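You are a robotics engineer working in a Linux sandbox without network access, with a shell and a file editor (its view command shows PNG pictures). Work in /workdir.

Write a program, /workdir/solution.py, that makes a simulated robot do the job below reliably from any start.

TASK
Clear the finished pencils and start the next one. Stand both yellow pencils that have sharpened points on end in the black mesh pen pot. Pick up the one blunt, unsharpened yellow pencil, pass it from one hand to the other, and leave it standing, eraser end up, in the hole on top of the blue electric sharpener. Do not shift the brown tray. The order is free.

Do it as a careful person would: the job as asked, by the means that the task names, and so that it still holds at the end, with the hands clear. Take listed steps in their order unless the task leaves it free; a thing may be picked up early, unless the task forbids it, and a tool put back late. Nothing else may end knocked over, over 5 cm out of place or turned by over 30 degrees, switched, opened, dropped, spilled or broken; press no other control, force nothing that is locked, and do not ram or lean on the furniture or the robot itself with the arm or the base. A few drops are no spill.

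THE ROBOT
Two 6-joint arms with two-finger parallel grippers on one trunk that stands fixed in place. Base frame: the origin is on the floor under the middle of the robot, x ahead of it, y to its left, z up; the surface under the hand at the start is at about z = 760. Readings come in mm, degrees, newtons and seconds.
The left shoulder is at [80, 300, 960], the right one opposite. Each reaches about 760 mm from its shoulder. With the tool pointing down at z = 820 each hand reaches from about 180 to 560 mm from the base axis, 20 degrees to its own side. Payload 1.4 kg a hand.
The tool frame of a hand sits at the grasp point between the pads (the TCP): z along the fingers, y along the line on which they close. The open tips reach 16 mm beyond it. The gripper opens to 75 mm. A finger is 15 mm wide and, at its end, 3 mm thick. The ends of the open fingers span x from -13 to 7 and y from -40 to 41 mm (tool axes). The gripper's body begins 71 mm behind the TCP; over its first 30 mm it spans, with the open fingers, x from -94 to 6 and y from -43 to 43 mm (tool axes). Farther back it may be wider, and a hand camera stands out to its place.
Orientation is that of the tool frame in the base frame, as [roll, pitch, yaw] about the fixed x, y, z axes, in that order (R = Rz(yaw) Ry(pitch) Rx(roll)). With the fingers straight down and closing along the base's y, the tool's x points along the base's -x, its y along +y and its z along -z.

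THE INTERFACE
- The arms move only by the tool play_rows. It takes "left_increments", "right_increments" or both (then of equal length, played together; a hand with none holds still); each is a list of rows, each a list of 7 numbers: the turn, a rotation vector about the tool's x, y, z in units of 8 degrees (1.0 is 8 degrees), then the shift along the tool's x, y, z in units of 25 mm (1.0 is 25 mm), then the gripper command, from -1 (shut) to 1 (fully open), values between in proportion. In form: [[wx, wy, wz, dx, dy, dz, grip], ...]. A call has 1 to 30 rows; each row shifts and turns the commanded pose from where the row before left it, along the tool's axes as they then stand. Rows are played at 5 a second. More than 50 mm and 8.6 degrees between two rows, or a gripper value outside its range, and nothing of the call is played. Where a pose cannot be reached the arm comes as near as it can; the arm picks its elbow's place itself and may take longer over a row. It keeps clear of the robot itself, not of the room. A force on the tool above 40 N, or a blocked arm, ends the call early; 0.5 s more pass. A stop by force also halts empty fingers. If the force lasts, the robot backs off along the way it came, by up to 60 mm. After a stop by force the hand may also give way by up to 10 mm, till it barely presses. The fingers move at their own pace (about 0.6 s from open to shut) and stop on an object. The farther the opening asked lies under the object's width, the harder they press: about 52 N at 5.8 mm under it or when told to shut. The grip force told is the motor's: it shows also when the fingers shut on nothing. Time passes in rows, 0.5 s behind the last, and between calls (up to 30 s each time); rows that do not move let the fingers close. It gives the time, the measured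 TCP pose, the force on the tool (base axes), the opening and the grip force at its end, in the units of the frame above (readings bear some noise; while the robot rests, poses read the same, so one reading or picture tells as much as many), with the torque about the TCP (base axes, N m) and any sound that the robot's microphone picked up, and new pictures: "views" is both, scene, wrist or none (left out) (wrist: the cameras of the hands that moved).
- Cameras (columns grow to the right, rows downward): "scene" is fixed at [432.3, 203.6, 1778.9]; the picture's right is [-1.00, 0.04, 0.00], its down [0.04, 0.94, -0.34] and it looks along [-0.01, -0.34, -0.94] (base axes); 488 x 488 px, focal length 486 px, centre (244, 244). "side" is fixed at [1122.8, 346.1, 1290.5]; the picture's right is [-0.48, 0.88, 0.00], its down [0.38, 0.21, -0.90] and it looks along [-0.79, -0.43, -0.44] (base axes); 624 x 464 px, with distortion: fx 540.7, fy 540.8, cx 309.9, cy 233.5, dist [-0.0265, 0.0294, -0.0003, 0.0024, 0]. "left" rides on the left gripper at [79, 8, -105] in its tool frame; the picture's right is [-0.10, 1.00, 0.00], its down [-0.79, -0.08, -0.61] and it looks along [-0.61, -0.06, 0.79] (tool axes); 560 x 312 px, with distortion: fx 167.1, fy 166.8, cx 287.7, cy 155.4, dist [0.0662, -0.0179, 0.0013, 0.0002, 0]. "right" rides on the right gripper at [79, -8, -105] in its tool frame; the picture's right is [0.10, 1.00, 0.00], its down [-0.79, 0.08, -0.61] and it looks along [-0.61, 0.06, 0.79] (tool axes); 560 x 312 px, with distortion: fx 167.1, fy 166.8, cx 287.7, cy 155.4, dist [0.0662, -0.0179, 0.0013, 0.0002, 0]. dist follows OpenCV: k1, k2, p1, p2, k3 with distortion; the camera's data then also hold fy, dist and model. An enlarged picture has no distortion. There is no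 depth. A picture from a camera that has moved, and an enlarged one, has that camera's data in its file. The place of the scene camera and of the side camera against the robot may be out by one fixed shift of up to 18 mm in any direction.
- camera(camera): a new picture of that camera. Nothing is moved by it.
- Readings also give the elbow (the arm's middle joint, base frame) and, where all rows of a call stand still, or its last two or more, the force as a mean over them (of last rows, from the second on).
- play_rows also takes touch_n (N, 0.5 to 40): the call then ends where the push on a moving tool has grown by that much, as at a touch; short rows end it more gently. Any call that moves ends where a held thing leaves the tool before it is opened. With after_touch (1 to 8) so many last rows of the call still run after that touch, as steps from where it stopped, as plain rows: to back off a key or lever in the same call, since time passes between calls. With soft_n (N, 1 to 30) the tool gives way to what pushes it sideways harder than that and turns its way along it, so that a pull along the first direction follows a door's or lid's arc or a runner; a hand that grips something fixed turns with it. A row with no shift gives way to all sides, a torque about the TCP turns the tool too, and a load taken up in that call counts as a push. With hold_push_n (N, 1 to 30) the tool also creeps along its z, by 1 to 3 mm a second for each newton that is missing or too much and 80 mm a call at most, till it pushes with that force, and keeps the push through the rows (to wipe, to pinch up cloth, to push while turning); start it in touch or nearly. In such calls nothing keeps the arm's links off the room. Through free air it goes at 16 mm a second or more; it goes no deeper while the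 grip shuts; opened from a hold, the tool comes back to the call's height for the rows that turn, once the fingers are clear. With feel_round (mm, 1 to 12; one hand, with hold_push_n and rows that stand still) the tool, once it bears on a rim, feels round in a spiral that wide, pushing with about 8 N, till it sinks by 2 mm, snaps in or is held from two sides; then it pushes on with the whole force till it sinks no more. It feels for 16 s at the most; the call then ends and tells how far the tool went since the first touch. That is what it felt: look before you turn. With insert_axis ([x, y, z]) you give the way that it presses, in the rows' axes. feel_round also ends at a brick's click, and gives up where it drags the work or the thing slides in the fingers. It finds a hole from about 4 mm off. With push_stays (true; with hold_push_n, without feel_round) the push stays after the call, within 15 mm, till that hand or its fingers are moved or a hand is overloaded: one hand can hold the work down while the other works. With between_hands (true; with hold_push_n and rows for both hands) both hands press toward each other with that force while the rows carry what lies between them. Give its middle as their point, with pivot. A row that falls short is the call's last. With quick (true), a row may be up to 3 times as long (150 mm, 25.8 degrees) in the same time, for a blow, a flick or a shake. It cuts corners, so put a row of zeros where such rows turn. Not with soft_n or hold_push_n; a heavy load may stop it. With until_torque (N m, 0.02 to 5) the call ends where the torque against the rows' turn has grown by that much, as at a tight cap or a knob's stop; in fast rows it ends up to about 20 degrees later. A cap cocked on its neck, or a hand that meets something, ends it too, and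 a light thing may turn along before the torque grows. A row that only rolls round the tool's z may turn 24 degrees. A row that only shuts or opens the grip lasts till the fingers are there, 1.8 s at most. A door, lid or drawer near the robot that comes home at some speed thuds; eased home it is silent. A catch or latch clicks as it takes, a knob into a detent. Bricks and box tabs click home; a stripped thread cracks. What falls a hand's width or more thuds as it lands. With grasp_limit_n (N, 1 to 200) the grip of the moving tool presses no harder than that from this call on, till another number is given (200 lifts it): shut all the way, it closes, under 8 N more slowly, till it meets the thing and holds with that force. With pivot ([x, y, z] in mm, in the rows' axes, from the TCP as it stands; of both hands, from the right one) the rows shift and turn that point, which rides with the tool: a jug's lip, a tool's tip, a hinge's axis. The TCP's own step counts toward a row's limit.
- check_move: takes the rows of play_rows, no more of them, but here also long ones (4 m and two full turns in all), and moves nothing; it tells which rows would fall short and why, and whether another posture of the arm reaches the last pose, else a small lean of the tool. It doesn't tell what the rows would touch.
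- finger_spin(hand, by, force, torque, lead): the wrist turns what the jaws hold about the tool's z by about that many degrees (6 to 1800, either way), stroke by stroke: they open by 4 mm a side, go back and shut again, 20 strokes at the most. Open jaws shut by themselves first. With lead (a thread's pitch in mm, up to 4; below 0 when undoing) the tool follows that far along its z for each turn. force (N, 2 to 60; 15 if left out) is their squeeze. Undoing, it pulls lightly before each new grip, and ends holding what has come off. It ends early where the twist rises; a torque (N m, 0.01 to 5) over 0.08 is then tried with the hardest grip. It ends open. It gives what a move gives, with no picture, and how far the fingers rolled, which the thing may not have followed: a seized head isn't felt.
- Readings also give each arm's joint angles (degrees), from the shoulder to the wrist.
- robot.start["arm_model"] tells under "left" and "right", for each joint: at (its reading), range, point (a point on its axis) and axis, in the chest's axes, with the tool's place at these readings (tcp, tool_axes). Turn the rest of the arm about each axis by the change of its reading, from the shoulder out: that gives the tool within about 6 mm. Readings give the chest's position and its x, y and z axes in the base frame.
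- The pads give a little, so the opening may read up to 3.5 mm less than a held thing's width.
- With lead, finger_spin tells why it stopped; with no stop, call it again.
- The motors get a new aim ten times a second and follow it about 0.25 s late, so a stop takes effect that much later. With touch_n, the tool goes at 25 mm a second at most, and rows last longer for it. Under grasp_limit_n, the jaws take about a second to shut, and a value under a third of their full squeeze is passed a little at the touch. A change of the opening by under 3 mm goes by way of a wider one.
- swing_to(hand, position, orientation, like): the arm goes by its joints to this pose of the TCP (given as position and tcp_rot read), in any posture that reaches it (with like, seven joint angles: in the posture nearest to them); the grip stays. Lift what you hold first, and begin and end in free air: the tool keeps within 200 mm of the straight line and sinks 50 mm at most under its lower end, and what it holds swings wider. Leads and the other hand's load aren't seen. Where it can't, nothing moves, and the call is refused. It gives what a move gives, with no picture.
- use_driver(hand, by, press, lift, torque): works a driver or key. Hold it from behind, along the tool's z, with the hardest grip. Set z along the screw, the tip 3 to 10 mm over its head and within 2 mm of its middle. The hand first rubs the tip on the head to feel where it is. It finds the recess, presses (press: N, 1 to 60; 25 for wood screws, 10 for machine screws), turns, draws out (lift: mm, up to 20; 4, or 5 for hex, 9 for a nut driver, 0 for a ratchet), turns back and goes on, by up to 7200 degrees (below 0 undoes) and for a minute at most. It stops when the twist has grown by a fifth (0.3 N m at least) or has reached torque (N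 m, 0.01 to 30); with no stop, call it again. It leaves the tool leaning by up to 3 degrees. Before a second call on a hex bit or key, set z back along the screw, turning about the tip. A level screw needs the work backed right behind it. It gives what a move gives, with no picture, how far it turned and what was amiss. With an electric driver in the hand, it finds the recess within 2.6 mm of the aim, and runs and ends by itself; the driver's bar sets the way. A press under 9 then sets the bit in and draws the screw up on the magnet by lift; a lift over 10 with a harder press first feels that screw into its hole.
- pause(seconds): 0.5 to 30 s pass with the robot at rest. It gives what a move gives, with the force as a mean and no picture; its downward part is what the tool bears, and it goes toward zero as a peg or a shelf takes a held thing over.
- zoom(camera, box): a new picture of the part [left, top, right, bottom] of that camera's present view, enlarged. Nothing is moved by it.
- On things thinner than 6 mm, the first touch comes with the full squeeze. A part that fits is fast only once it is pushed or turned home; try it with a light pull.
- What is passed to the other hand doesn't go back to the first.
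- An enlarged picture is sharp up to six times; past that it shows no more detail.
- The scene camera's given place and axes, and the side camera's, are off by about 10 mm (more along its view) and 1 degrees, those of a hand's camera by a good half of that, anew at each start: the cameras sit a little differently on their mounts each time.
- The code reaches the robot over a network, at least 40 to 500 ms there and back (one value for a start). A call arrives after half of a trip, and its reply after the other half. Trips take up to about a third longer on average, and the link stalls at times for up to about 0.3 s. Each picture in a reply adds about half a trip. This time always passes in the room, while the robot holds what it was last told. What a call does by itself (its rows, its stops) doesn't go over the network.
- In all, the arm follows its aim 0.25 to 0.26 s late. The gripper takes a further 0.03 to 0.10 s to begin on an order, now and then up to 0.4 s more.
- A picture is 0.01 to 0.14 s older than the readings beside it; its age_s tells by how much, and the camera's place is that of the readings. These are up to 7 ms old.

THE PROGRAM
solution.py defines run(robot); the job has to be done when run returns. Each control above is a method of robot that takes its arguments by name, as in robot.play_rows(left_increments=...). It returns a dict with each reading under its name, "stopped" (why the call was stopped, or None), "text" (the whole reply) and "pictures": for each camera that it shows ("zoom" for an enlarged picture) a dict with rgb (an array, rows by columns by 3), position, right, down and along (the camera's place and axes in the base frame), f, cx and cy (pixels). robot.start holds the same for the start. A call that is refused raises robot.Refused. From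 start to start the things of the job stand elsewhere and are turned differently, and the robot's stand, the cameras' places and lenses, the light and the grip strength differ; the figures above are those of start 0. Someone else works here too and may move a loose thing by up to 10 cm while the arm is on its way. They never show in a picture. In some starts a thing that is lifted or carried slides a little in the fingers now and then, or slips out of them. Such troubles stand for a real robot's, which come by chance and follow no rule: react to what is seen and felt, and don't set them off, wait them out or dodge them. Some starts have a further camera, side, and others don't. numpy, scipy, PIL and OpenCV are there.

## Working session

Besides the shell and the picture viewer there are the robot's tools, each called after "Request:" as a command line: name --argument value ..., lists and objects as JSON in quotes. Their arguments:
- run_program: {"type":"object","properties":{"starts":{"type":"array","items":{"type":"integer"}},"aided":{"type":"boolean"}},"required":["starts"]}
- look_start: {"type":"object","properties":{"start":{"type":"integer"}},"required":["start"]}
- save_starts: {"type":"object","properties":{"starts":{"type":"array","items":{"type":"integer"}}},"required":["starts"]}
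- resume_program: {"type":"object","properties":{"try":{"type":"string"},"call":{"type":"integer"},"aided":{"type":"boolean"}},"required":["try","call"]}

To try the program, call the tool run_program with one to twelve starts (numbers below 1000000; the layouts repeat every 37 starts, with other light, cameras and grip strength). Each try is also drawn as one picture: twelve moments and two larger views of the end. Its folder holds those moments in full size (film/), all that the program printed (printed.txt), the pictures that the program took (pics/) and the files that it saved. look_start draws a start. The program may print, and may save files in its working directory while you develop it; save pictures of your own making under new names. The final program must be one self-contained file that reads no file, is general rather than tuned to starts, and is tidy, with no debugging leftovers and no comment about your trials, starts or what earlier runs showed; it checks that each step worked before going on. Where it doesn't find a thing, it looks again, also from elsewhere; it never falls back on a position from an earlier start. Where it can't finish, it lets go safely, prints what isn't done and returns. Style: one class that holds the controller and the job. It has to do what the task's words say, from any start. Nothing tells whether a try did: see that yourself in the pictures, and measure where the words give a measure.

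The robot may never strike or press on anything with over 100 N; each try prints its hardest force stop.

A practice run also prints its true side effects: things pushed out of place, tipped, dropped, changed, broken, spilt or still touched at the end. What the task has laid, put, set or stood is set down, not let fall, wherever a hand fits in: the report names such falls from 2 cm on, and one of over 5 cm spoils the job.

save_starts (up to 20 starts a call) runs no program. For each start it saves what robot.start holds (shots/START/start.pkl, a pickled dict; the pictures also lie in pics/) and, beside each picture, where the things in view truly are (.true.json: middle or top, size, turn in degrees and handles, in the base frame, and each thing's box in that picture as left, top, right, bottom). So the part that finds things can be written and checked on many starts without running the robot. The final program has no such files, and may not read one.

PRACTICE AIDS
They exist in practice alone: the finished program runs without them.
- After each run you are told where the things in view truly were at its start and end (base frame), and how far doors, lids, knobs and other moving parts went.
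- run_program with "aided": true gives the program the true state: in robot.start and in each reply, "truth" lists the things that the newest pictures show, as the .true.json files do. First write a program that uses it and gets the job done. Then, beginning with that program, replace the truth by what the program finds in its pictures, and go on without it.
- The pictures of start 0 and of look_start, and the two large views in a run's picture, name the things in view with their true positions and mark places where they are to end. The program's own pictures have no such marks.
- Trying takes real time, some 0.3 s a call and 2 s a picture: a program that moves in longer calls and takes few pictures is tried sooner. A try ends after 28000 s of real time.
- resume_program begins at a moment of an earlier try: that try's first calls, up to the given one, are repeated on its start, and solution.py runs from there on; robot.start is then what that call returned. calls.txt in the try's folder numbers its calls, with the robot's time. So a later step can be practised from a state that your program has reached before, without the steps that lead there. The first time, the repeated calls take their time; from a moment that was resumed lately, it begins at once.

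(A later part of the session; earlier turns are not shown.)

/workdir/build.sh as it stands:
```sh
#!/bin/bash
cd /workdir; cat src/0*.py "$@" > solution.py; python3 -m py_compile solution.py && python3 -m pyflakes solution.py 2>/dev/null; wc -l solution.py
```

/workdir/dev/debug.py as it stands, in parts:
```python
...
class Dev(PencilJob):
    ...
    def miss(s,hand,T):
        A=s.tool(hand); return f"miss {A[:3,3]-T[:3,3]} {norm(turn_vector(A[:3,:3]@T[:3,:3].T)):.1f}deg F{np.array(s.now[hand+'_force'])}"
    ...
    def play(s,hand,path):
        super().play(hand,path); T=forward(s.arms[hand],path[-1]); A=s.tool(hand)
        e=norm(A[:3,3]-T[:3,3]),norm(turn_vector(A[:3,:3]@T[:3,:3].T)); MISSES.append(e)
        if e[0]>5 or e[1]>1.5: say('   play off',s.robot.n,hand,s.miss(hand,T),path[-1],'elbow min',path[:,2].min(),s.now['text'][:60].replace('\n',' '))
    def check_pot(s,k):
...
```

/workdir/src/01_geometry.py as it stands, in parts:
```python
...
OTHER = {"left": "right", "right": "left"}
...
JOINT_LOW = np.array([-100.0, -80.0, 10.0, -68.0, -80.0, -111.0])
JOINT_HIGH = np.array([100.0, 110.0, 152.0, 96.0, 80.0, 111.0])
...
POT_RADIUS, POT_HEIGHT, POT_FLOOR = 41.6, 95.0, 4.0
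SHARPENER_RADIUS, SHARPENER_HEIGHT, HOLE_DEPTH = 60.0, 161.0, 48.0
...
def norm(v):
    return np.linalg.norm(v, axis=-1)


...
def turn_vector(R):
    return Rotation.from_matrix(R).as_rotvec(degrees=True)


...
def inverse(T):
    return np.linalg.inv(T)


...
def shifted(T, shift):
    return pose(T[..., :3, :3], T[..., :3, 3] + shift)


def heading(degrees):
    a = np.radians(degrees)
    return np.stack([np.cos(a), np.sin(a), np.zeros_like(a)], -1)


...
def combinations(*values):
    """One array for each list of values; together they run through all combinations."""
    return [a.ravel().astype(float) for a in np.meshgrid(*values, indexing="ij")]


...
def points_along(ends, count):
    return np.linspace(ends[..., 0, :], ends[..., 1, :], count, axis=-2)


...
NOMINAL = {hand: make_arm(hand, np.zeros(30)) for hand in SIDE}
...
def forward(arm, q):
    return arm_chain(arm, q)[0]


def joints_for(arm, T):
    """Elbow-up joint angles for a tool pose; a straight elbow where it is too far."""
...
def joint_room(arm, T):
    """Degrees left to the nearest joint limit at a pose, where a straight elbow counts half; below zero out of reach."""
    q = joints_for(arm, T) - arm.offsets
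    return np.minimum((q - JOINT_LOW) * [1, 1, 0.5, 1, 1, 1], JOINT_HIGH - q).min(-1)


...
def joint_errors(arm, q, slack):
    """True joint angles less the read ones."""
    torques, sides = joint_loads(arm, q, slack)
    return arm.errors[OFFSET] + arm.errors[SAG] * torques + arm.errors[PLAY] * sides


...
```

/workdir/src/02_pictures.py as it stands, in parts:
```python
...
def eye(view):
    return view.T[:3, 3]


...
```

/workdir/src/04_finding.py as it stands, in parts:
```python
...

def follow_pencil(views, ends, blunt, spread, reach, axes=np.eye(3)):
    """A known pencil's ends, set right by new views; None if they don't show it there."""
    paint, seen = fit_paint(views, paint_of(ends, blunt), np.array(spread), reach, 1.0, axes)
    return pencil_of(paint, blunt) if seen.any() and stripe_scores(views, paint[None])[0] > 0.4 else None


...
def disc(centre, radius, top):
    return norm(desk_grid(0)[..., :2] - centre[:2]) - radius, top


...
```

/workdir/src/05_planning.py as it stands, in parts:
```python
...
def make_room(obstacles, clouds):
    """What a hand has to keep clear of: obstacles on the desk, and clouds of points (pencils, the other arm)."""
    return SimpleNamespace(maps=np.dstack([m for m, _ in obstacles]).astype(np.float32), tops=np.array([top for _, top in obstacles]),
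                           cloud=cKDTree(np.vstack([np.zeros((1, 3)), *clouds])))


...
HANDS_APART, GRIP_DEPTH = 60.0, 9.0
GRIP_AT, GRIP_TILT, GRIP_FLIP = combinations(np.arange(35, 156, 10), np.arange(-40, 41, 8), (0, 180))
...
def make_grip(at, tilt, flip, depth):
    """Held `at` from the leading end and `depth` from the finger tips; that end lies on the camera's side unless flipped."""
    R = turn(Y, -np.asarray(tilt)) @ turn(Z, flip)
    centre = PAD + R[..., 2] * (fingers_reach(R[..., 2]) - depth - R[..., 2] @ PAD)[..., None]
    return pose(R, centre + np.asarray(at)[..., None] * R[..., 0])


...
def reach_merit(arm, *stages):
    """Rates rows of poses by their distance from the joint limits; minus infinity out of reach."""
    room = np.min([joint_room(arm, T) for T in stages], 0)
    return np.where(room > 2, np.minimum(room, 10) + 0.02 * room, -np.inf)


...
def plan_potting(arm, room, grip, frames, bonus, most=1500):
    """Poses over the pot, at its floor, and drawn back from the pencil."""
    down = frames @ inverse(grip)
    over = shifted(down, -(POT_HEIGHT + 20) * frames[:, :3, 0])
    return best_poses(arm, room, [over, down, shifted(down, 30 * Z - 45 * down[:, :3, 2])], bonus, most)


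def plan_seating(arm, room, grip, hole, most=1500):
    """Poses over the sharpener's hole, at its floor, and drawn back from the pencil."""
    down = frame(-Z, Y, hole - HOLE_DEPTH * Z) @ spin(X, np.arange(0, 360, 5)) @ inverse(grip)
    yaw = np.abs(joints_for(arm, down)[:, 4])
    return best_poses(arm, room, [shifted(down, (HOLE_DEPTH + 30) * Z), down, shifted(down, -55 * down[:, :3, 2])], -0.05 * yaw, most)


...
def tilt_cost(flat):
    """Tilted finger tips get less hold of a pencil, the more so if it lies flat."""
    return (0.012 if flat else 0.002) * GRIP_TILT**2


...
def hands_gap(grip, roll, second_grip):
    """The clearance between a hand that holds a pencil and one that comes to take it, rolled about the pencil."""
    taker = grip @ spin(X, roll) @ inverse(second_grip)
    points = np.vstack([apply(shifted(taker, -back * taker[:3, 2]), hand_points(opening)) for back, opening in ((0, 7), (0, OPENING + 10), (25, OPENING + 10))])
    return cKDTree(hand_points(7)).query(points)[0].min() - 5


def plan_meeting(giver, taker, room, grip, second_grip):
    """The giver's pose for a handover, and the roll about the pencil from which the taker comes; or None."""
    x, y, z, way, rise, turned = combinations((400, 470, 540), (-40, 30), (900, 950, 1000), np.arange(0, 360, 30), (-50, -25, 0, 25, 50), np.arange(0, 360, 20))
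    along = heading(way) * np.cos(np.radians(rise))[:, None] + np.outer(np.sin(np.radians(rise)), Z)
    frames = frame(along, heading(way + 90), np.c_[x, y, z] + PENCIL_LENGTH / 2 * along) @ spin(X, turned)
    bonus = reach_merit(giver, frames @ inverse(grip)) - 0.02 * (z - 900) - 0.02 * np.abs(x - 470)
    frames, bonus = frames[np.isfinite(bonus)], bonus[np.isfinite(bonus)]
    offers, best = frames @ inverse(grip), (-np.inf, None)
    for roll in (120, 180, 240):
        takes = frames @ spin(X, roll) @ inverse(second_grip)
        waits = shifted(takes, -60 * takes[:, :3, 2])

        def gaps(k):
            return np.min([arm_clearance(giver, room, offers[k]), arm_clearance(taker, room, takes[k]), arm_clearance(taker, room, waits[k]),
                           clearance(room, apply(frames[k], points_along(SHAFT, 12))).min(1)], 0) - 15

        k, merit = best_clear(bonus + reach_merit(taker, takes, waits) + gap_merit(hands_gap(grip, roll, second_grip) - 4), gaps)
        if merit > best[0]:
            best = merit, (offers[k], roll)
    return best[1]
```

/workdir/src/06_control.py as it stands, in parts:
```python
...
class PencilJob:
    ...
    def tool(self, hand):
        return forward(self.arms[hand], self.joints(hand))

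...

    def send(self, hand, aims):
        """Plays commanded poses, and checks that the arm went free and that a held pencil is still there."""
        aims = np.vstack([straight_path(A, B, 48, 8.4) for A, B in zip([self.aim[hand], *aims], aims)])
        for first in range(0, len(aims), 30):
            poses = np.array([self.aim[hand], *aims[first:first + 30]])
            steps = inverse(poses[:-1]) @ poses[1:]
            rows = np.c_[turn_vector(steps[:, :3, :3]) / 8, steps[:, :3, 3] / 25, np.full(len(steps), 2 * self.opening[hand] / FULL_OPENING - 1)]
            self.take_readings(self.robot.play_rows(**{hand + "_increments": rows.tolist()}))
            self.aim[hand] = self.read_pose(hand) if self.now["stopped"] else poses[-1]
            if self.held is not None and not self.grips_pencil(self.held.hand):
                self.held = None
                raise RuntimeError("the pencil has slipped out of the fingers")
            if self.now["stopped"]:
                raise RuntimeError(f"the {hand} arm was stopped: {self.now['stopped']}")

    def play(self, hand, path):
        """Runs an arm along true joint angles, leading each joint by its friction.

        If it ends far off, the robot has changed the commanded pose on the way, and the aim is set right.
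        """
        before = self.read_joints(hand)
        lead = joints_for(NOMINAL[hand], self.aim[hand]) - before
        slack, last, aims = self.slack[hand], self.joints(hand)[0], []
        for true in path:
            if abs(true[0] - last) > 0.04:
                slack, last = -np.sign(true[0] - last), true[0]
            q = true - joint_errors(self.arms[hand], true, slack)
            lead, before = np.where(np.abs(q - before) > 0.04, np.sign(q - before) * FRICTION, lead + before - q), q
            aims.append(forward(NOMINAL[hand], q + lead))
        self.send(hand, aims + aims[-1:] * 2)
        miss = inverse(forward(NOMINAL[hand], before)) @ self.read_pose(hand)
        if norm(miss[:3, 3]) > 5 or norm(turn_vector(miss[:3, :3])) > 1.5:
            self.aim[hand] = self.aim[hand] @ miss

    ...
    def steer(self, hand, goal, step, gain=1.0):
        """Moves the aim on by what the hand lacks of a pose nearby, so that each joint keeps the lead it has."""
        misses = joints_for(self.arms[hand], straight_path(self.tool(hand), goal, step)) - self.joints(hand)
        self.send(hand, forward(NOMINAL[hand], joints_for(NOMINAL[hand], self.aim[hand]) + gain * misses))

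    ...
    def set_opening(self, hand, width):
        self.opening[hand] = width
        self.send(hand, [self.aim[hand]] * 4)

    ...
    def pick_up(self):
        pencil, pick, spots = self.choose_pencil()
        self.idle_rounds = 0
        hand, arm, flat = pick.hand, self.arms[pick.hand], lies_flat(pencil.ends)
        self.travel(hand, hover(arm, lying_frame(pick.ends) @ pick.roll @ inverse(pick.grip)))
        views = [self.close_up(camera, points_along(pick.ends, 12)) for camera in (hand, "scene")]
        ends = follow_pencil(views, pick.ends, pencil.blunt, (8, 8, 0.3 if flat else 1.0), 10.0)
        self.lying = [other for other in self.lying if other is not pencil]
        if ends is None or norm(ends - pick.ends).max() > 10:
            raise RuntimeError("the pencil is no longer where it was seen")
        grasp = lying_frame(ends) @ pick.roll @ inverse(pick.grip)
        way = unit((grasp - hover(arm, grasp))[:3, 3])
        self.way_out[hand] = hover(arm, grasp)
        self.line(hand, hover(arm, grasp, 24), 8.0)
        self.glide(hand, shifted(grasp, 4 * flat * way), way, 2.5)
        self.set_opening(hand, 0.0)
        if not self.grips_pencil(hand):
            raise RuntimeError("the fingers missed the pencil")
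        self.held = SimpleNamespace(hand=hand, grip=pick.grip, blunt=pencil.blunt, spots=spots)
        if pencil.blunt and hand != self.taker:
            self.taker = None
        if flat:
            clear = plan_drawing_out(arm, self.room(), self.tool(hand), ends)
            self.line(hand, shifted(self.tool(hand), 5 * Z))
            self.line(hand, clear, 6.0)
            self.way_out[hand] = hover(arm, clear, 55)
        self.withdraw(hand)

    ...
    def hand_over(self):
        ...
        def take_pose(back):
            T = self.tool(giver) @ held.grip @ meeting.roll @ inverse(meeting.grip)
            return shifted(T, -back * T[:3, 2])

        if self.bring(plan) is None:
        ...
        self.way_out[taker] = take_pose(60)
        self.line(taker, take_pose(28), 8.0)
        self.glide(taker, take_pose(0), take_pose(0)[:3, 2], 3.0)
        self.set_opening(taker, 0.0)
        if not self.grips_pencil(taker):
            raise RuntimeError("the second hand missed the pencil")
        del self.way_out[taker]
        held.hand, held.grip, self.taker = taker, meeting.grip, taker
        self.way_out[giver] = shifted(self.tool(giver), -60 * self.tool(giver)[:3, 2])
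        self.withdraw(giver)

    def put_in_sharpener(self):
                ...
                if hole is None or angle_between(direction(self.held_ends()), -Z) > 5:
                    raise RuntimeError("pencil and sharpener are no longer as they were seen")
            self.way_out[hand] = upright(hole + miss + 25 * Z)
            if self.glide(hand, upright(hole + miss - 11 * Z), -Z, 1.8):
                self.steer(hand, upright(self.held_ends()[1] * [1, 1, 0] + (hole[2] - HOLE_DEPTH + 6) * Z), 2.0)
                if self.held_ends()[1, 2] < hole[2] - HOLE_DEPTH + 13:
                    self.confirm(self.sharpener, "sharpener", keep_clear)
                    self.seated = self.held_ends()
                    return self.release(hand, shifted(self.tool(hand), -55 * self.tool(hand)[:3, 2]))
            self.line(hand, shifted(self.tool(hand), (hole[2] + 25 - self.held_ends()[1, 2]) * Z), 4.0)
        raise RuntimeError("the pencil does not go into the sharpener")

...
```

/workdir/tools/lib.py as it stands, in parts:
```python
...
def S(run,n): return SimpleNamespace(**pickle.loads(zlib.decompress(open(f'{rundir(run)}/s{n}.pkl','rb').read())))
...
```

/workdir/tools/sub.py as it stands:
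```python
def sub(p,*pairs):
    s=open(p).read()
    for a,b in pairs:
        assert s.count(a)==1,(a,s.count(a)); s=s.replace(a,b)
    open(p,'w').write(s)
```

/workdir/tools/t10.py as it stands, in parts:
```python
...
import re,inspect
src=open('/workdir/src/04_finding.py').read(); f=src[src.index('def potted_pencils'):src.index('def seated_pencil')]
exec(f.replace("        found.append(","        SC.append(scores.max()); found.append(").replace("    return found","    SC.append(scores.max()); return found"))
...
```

View /workdir/view/a.png

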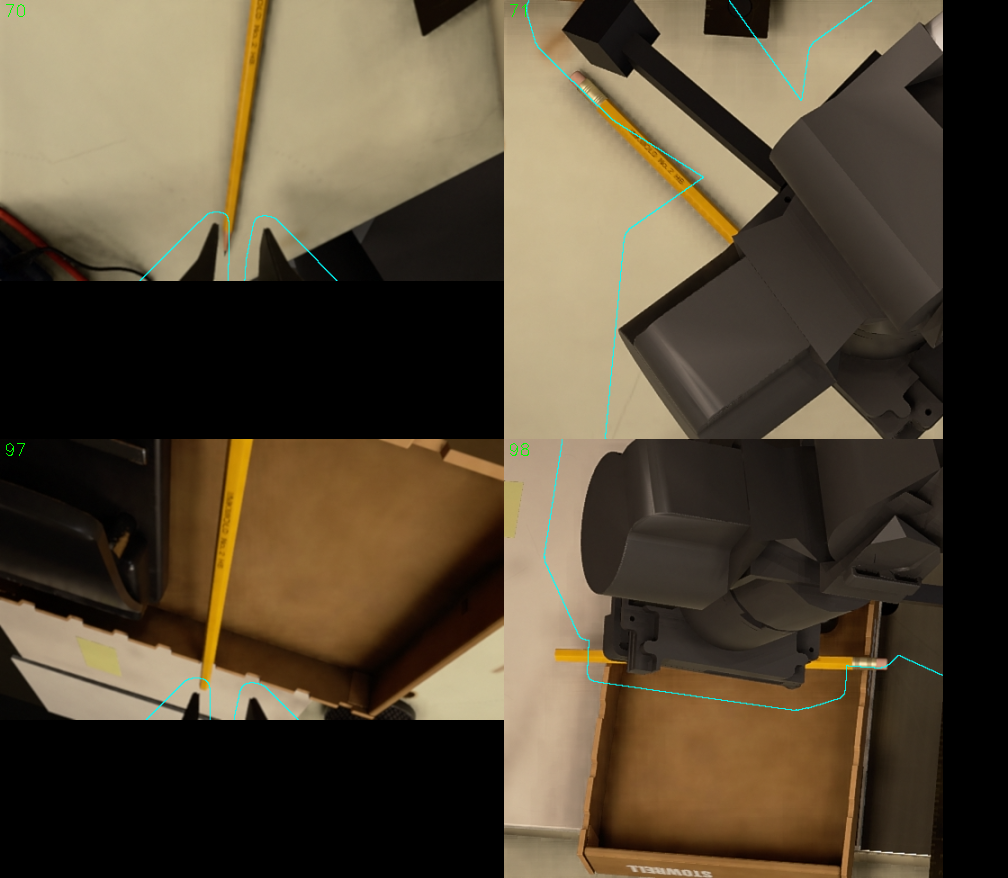

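```bash
cd /workdir; for s in 115 117; do grep -A14 "hand_over" runs/015_start$s/log.txt | cut -c1-250; echo; done
```

```text
[c238 p83 t474 r750] hand_over
   grip [84, 85] at95.0 ang164.0 y[-0.  0.] dep1.4 -> at96.3 ang165.7 y[-2.3 -2.3] dep-2.2
   grip [86, 87, 88] at96.3 ang165.7 y[-2.3 -2.3] dep-2.2 -> at97.1 ang165.7 y[-0.5 -0.3] dep-3.5
   glide l True 12 miss [ 0.4 -0.7  1.6] 0.3deg F[-3.9  2.2  0.2]
   shut l 6.0 57.2
   play off 262 right miss [14.6  8.9 -4.2] 6.5deg F[-11.5   3.1  -3.6] [  8.3  61.6  16.8 109.2 -60.8 -16.1] elbow min 16.8 t: 513.9 left_position: [423.1, -67.5, 958.1] left_tcp_rot: 
[c262 p88 t514 r831] put_in_sharpener
   play off 263 right miss [ 0.   0.4 22.2] 6.3deg F[-0.3  0.6 -1.9] [-40.  -5.  75.  70.   0.   0.] elbow min 25.3 t: 519.4 left_position: [423.3, -67.5, 958.2] left_tcp_rot: 
   grip [89, 90] at155.0 ang8.0 y[0. 0.] dep0.3 -> at155.9 ang7.7 y[-0.  -0.1] dep1.3
   play off 273 right miss [ 0.8 -3.4  7.6] 1.3deg F[-6.3 -2.7 -3.5] [ 29.4  50.4  22.1  41.5 -56.5 -91.6] elbow min 22.1 t: 552.9 left_position: [469.6, 144.1, 1090.9] left_tcp_rot:
   grip [91, 92] at155.9 ang7.7 y[-0.  -0.1] dep1.3 -> at158.8 ang7.9 y[2.6 2.6] dep0.2
   glide l True 21 miss [0.5 0.6 0.1] 0.1deg F[0.8 0.2 0.8]
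   confirm 94 [1.2 0.3 3. ]
[c300 p94 t588 r961] look_round
   play off 301 left miss [ 5.  -1.4  1.2] 0.4deg F[-2.8 -1.9 -2.8] [40. -5. 75. 70. -0. -0.] elbow min 75.0 t: 592.2 left_position: [333.2, 529.4, 1103.8] left_tcp_rot:

[c185 p73 t389 r633] hand_over
   grip [74, 75] at85.0 ang164.0 y[-0.  0.] dep1.4 -> at82.6 ang164.8 y[0.7 1.1] dep-1.7
   grip [76, 77, 78] at82.6 ang164.8 y[0.7 1.1] dep-1.7 -> at82.4 ang164.4 y[-0.4  2. ] dep-2.4
   glide l True 12 miss [-0.2 -0.8  0.5] 0.1deg F[-2.9  2.9  0.2]
   shut l 6.1 55.9
   play off 210 right miss [9.1 1.4 3.2] 3.8deg F[2.5 1.9 0.7] [ 13.   54.4  18.1 102.5 -38.2  29.6] elbow min 18.1 t: 432.3 left_position: [416.6, -29.2, 986.4] left_tcp_rot: 
[c210 p78 t432 r723] put_in_sharpener
   play off 211 right miss [-3.9  0.3 12.7] 3.3deg F[ 0.7 -0.2  0.8] [-40.  -5.  75.  70.   0.   0.] elbow min 22.1 t: 436.9 left_position: [417.0, -29.0, 986.6] left_tcp_rot: 
   grip [79, 80] at155.0 ang24.0 y[0. 0.] dep2.4 -> at157.6 ang24.3 y[-0.  -0.1] dep2.7
   grip [81, 82] at157.6 ang24.3 y[-0.  -0.1] dep2.7 -> at159.1 ang24.5 y[2.3 2.5] dep2.7
   glide l True 22 miss [ 0.1  0.7 -1. ] 0.2deg F[-0.9  2.5  0.4]
   confirm 84 [ 0.1  0.2 -1.6]
[c249 p84 t505 r870] look_round
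   potted 88 [82, 2, 58, -36, 0, -91] [-67, 47, 60, 20, -28, -91]
   seated 90 True
```

```bash
cd /workdir; rm -rf src_old_3; cp -r src src_old_3; cat tools/sub.py; cat > /tmp/e.py <<'EOF'
exec(open('/workdir/tools/sub.py').read())
sub('/workdir/src/06_control.py',
('''    def send(self, hand, aims):
        """Plays commanded poses, and checks that the arm went free and that a held pencil is still there."""
        aims = np.vstack(''','''    def aimed_joints(self, hand):
        return joints_for(NOMINAL[hand], self.aim[hand])

    def send(self, hand, joints):
        """Commands joint angles, and checks that the arm went free and that a held pencil is still there."""
        aims = forward(NOMINAL[hand], np.clip(joints, JOINT_LOW, JOINT_HIGH))
        aims = np.vstack('''),
('''        lead = joints_for(NOMINAL[hand], self.aim[hand]) - before
''','''        lead = self.aimed_joints(hand) - before
'''),
('''            q = true - joint_errors(self.arms[hand], true, slack)
''','''            q = np.clip(true - joint_errors(self.arms[hand], true, slack), JOINT_LOW, JOINT_HIGH)
'''),
('''            aims.append(forward(NOMINAL[hand], q + lead))
''','''            aims.append(q + lead)
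'''),
('norm(miss[:3, 3]) > 5 or norm(turn_vector(miss[:3, :3])) > 1.5','norm(miss[:3, 3]) > 12 or norm(turn_vector(miss[:3, :3])) > 3'),
('self.send(hand, forward(NOMINAL[hand], joints_for(NOMINAL[hand], self.aim[hand]) + gain * misses))','self.send(hand, self.aimed_joints(hand) + gain * misses)'),
('self.send(hand, [self.aim[hand]] * 4)','self.send(hand, [self.aimed_joints(hand)] * 4)'),
('(8, 8, 0.3 if flat else 1.0), 10.0)','(8, 8, 0.3 if flat else 1.0), 10.0, with_end=False)'),
('self.way_out[giver] = shifted(self.tool(giver), -60 * self.tool(giver)[:3, 2])','self.way_out[giver] = backed(self.tool(giver), 60)'),
('''            T = self.tool(giver) @ held.grip @ meeting.roll @ inverse(meeting.grip)
            return shifted(T, -back * T[:3, 2])
''','''            return backed(self.tool(giver) @ held.grip @ meeting.roll @ inverse(meeting.grip), back)
'''),
('shifted(self.tool(hand), -55 * self.tool(hand)[:3, 2]))','backed(self.tool(hand), 55))'),
)
sub('/workdir/src/01_geometry.py',
('''def heading(degrees):''','''def backed(T, distance):
    """A pose drawn back along its own z."""
    return shifted(T, -distance * T[..., :3, 2])


def heading(degrees):'''))
sub('/workdir/src/05_planning.py',
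('shifted(down, 30 * Z - 45 * down[:, :3, 2])','shifted(backed(down, 45), 30 * Z)'),
('shifted(down, -55 * down[:, :3, 2])','backed(down, 55)'),
('shifted(taker, -back * taker[:3, 2])','backed(taker, back)'),
('waits = shifted(takes, -60 * takes[:, :3, 2])','waits = backed(takes, 60)'),
('''    bonus = reach_merit(giver, frames @ inverse(grip)) - 0.02 * (z - 900) - 0.02 * np.abs(x - 470)
    frames, bonus = frames[np.isfinite(bonus)], bonus[np.isfinite(bonus)]
    offers, best = frames @ inverse(grip), (-np.inf, None)
''','''    offers, best = frames @ inverse(grip), (-np.inf, None)
    bonus = reach_merit(giver, offers, backed(offers, 60)) - 0.02 * (z - 900) - 0.02 * np.abs(x - 470)
    frames, offers, bonus = (values[np.isfinite(bonus)] for values in (frames, offers, bonus))
'''))
sub('/workdir/src/04_finding.py',
('''def follow_pencil(views, ends, blunt, spread, reach, axes=np.eye(3)):
    """A known pencil's ends, set right by new views; None if they don't show it there."""''',
'''def follow_pencil(views, ends, blunt, spread, reach, axes=np.eye(3), with_end=True):
    """A known pencil's ends, set right by new views; None if they don't show it there, with an end if that is asked for."""'''),
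('if seen.any() and stripe_scores','if (seen.any() or not with_end) and stripe_scores'))
sub('/workdir/dev/debug.py',('if e[0]>5 or e[1]>1.5:','if e[0]>9 or e[1]>2.5:'))
EOF
python3 /tmp/e.py && ./build.sh dev/debug.py
cat > tools/t12.py <<'EOF'
from lib import *
import itertools
s=S('015_start115',238)
print(s.held)
obst=[(m.astype(np.float32),t) for m,t in s.obstacles]+[disc(s.pot,POT_RADIUS,s.pot[2]),disc(s.sharpener,SHARPENER_RADIUS,s.sharpener[2])]
room=make_room(obst,[points_along(e,25) for e in s.potted])
grips=make_grip(GRIP_AT,GRIP_TILT,GRIP_FLIP,GRIP_DEPTH)
for giver in ('right','left'):
    taker=OTHER[giver]
    merits=np.array([plan_seating(s.arms[taker],room,g,s.sharpener[:3])[1] for g in grips])
    print(giver,np.isfinite(merits).sum())
    for at,tilt,flip in itertools.product((45,85,95,145),(-24,0,24),(0,180)):
        grip=make_grip(at,tilt,flip,7.)
        apart=np.abs(GRIP_AT-at); merit=np.where(apart>HANDS_APART-15,merits+0.2*np.minimum(apart,HANDS_APART)-tilt_cost(False),-np.inf)
        t=time.time(); r=None
        for n,k in enumerate(np.argsort(-merit)[:min(6,np.isfinite(merit).sum())]):
            if r:=plan_meeting(s.arms[giver],s.arms[taker],room,grip,grips[k]): break
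        print(at,tilt,flip,'->',(n,GRIP_AT[k],r[1],r[0][:3,3].round(),joint_room(s.arms[giver],backed(r[0],60)).round()) if r else None,round(time.time()-t,1))
EOF
cd tools; OMP_NUM_THREADS=1 python3 t12.py 2>&1 | tail -52
```

```text
def sub(p,*pairs):
    s=open(p).read()
    for a,b in pairs:
        assert s.count(a)==1,(a,s.count(a)); s=s.replace(a,b)
    open(p,'w').write(s)
1868 solution.py
       [  0.3,   0. ,   1. ,  35.6],
       [  0. ,   0. ,   0. ,   1. ]]), blunt=np.True_, spots=None)
right 97
45 -24 0 -> (0, np.float64(155.0), 120, array([437., -67., 912.]), np.float64(21.0)) 0.1
45 -24 180 -> (0, np.float64(155.0), 240, array([440., -29., 883.]), np.float64(10.0)) 0.1
45 0 0 -> (0, np.float64(155.0), 120, array([439., -65., 914.]), np.float64(28.0)) 0.1
45 0 180 -> (0, np.float64(155.0), 120, array([387., -74., 918.]), np.float64(11.0)) 0.1
45 24 0 -> (0, np.float64(155.0), 180, array([500., -53., 961.]), np.float64(28.0)) 0.1
45 24 180 -> None 0.3
85 -24 0 -> (0, np.float64(155.0), 120, array([459., -54., 943.]), np.float64(24.0)) 0.1
85 -24 180 -> (0, np.float64(155.0), 240, array([479.,  23., 900.]), np.float64(10.0)) 0.1
85 0 0 -> (0, np.float64(155.0), 120, array([461., -52., 944.]), np.float64(29.0)) 0.1
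85 0 180 -> (0, np.float64(155.0), 240, array([ 407.,  -46., 1007.]), np.float64(9.0)) 0.1
85 24 0 -> (0, np.float64(155.0), 180, array([477.,  21., 989.]), np.float64(16.0)) 0.1
85 24 180 -> (4, np.float64(155.0), 120, array([ 474.,   14., 1000.]), np.float64(5.0)) 0.3
95 -24 0 -> (0, np.float64(155.0), 120, array([465., -51., 951.]), np.float64(24.0)) 0.0
95 -24 180 -> (0, np.float64(155.0), 240, array([471.,  19., 904.]), np.float64(10.0)) 0.1
95 0 0 -> (0, np.float64(155.0), 120, array([467., -49., 952.]), np.float64(29.0)) 0.1
95 0 180 -> (0, np.float64(155.0), 240, array([ 397.,  -46., 1007.]), np.float64(11.0)) 0.0
95 24 0 -> (0, np.float64(155.0), 180, array([471.,  18., 996.]), np.float64(15.0)) 0.0
95 24 180 -> (2, np.float64(155.0), 120, array([ 471.,   19., 1007.]), np.float64(5.0)) 0.1
145 -24 0 -> (0, np.float64(85.0), 120, array([508., -49., 973.]), np.float64(38.0)) 0.1
145 -24 180 -> (0, np.float64(85.0), 240, array([426., -76., 955.]), np.float64(19.0)) 0.1
145 0 0 -> (0, np.float64(85.0), 120, array([511., -48., 974.]), np.float64(26.0)) 0.1
145 0 180 -> (0, np.float64(85.0), 180, array([ 493.,   21., 1024.]), np.float64(3.0)) 0.0
145 24 0 -> (0, np.float64(85.0), 180, array([ 443.,    2., 1035.]), np.float64(14.0)) 0.1
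145 24 180 -> None 0.2
left 63
45 -24 0 -> (0, np.float64(105.0), 240, array([425.,  -6., 958.]), np.float64(26.0)) 0.1
45 -24 180 -> (0, np.float64(105.0), 180, array([570., -30., 967.]), np.float64(19.0)) 0.1
45 0 0 -> (0, np.float64(105.0), 240, array([432., -32., 962.]), np.float64(41.0)) 0.1
45 0 180 -> (0, np.float64(105.0), 120, array([447.,  36., 957.]), np.float64(11.0)) 0.0
45 24 0 -> (0, np.float64(105.0), 180, array([569., -44., 958.]), np.float64(14.0)) 0.1
45 24 180 -> (0, np.float64(105.0), 120, array([ 443.,   -9., 1032.]), np.float64(10.0)) 0.0
85 -24 0 -> (0, np.float64(155.0), 240, array([458., -25., 951.]), np.float64(38.0)) 0.0
85 -24 180 -> (0, np.float64(155.0), 120, array([477.,  34., 958.]), np.float64(16.0)) 0.1
85 0 0 -> (0, np.float64(155.0), 240, array([460., -28., 951.]), np.float64(10.0)) 0.0
85 0 180 -> (0, np.float64(155.0), 120, array([394., -33., 956.]), np.float64(14.0)) 0.0
85 24 0 -> (1, np.float64(145.0), 180, array([548., -27., 994.]), np.float64(27.0)) 0.1
85 24 180 -> (0, np.float64(155.0), 120, array([392., -29., 959.]), np.float64(28.0)) 0.0
95 -24 0 -> (0, np.float64(155.0), 240, array([466., -30., 955.]), np.float64(38.0)) 0.0
95 -24 180 -> (0, np.float64(155.0), 120, array([398.,  37., 960.]), np.float64(23.0)) 0.1
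95 0 0 -> (0, np.float64(155.0), 240, array([465., -32., 953.]), np.float64(32.0)) 0.0
95 0 180 -> (0, np.float64(155.0), 120, array([391., -38., 949.]), np.float64(14.0)) 0.0
95 24 0 -> (1, np.float64(155.0), 180, array([ 471.,   43., 1002.]), np.float64(18.0)) 0.1
95 24 180 -> (0, np.float64(155.0), 120, array([388., -35., 952.]), np.float64(27.0)) 0.0
145 -24 0 -> (0, np.float64(85.0), 240, array([508., -31., 973.]), np.float64(46.0)) 0.1
145 -24 180 -> (0, np.float64(85.0), 180, array([ 435.,   40., 1044.]), np.float64(19.0)) 0.1
145 0 0 -> (0, np.float64(85.0), 240, array([491., -18., 987.]), np.float64(35.0)) 0.1
145 0 180 -> (2, np.float64(85.0), 180, array([ 493.,  -31., 1024.]), np.float64(3.0)) 0.1
145 24 0 -> (0, np.float64(85.0), 180, array([ 439.,  -27., 1040.]), np.float64(31.0)) 0.1
145 24 180 -> None 0.2
```

```bash
cd /workdir; cat > /tmp/e.py <<'EOF'
exec(open('/workdir/tools/sub.py').read())
sub('/workdir/src/05_planning.py',
('''    x, y, z, way, rise, turned = combinations((400, 470, 540), (-40, 30), (900, 950, 1000), np.arange(0, 360, 30), (-50, -25, 0, 25, 50), np.arange(0, 360, 20))
''','''    x, y, z, way, rise, turned = combinations((400, 470, 540), (-80, -25, 25, 80), (900, 950, 1000, 1050),
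                                              np.arange(0, 360, 20), np.arange(-75, 76, 25), np.arange(0, 360, 20))
'''),
('0.02 * np.abs(x - 470)','0.02 * np.hypot(x - 470, y)'))
EOF
python3 /tmp/e.py; cd tools; sed -i 's/(-24,0,24),(0,180)/(-40,0,24,40),(0,180)/; s/(45,85,95,145)/(45,95,145)/' t12.py; OMP_NUM_THREADS=1 python3 t12.py 2>&1 | tail -50 | sed 's/np.float64//g; s/array//g'
```

```text
right 97
45 -40 0 -> (0, (155.0), 120, ([434., -16., 930.]), (10.0)) 0.3
45 -40 180 -> (0, (155.0), 180, ([496., -16., 966.]), (16.0)) 0.3
45 0 0 -> (0, (155.0), 120, ([444., -55., 914.]), (23.0)) 0.3
45 0 180 -> (0, (155.0), 240, ([447., -86., 957.]), (11.0)) 0.3
45 24 0 -> (0, (155.0), 180, ([503.,  23., 961.]), (14.0)) 0.2
45 24 180 -> (0, (155.0), 240, ([ 515.,   46., 1081.]), (10.0)) 0.2
45 40 0 -> None 1.3
45 40 180 -> (0, (155.0), 180, ([ 439.,  -17., 1066.]), (13.0)) 0.3
95 -40 0 -> (0, (155.0), 120, ([469.,  13., 951.]), (13.0)) 0.3
95 -40 180 -> (0, (155.0), 180, ([403., -35., 907.]), (16.0)) 0.4
95 0 0 -> (0, (155.0), 120, ([468., -34., 952.]), (24.0)) 0.3
95 0 180 -> (0, (155.0), 240, ([397., -86., 957.]), (18.0)) 0.3
95 24 0 -> (0, (155.0), 180, ([469., -37., 996.]), (20.0)) 0.3
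95 24 180 -> (0, (155.0), 240, ([ 388.,  -28., 1046.]), (10.0)) 0.3
95 40 0 -> None 1.5
95 40 180 -> (0, (155.0), 180, ([ 473.,   12., 1045.]), (12.0)) 0.3
145 -40 0 -> (0, (85.0), 180, ([ 505.,   97., 1070.]), (14.0)) 0.3
145 -40 180 -> (0, (85.0), 180, ([ 377., -112.,  943.]), (14.0)) 0.3
145 0 0 -> (0, (85.0), 120, ([498., -78., 939.]), (12.0)) 0.4
145 0 180 -> (0, (85.0), 180, ([ 422.,  -72., 1074.]), (10.0)) 0.2
145 24 0 -> (0, (85.0), 180, ([ 439.,  -48., 1035.]), (19.0)) 0.6
145 24 180 -> None 1.5
145 40 0 -> (0, (85.0), 180, ([452., -65., 982.]), (11.0)) 0.5
145 40 180 -> None 1.3
left 63
45 -40 0 -> (0, (105.0), 240, ([430.,  17., 957.]), (36.0)) 0.3
45 -40 180 -> (0, (105.0), 180, ([ 499.,   35., 1018.]), (26.0)) 0.3
45 0 0 -> (0, (105.0), 240, ([424., -57., 884.]), (32.0)) 0.3
45 0 180 -> (0, (105.0), 120, ([447.,  31., 957.]), (11.0)) 0.2
45 24 0 -> (0, (105.0), 180, ([ 514.,   38., 1027.]), (29.0)) 0.3
45 24 180 -> (0, (105.0), 120, ([452.,  10., 985.]), (13.0)) 0.2
45 40 0 -> None 1.1
45 40 180 -> (0, (105.0), 120, ([452.,  12., 986.]), (25.0)) 0.2
95 -40 0 -> (0, (155.0), 240, ([468., -15., 957.]), (30.0)) 0.2
95 -40 180 -> (0, (155.0), 180, ([ 470.,   35., 1008.]), (18.0)) 0.3
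95 0 0 -> (0, (155.0), 240, ([465., -72., 903.]), (36.0)) 0.2
95 0 180 -> (0, (155.0), 120, ([ 392.,  -23., 1046.]), (15.0)) 0.2
95 24 0 -> (1, (155.0), 180, ([ 471.,   38., 1002.]), (19.0)) 0.4
95 24 180 -> (0, (155.0), 120, ([458.,  28., 996.]), (13.0)) 0.2
95 40 0 -> None 1.1
95 40 180 -> (0, (155.0), 120, ([458., -21., 945.]), (20.0)) 0.3
145 -40 0 -> (0, (85.0), 180, ([ 579.,   21., 1070.]), (18.0)) 0.3
145 -40 180 -> (0, (85.0), 180, ([ 457.,   35., 1006.]), (20.0)) 0.2
145 0 0 -> (0, (85.0), 240, ([492.,  -9., 989.]), (43.0)) 0.3
145 0 180 -> (0, (85.0), 180, ([ 493.,  -16., 1074.]), (2.0)) 0.2
145 24 0 -> (0, (85.0), 180, ([ 439.,  -12., 1040.]), (29.0)) 0.3
145 24 180 -> None 1.1
145 40 0 -> (0, (85.0), 180, ([462.,  -3., 999.]), (25.0)) 0.3
145 40 180 -> None 1.2
```

```bash
cd /workdir; ./build.sh dev/debug.py
```

```text
1869 solution.py
```

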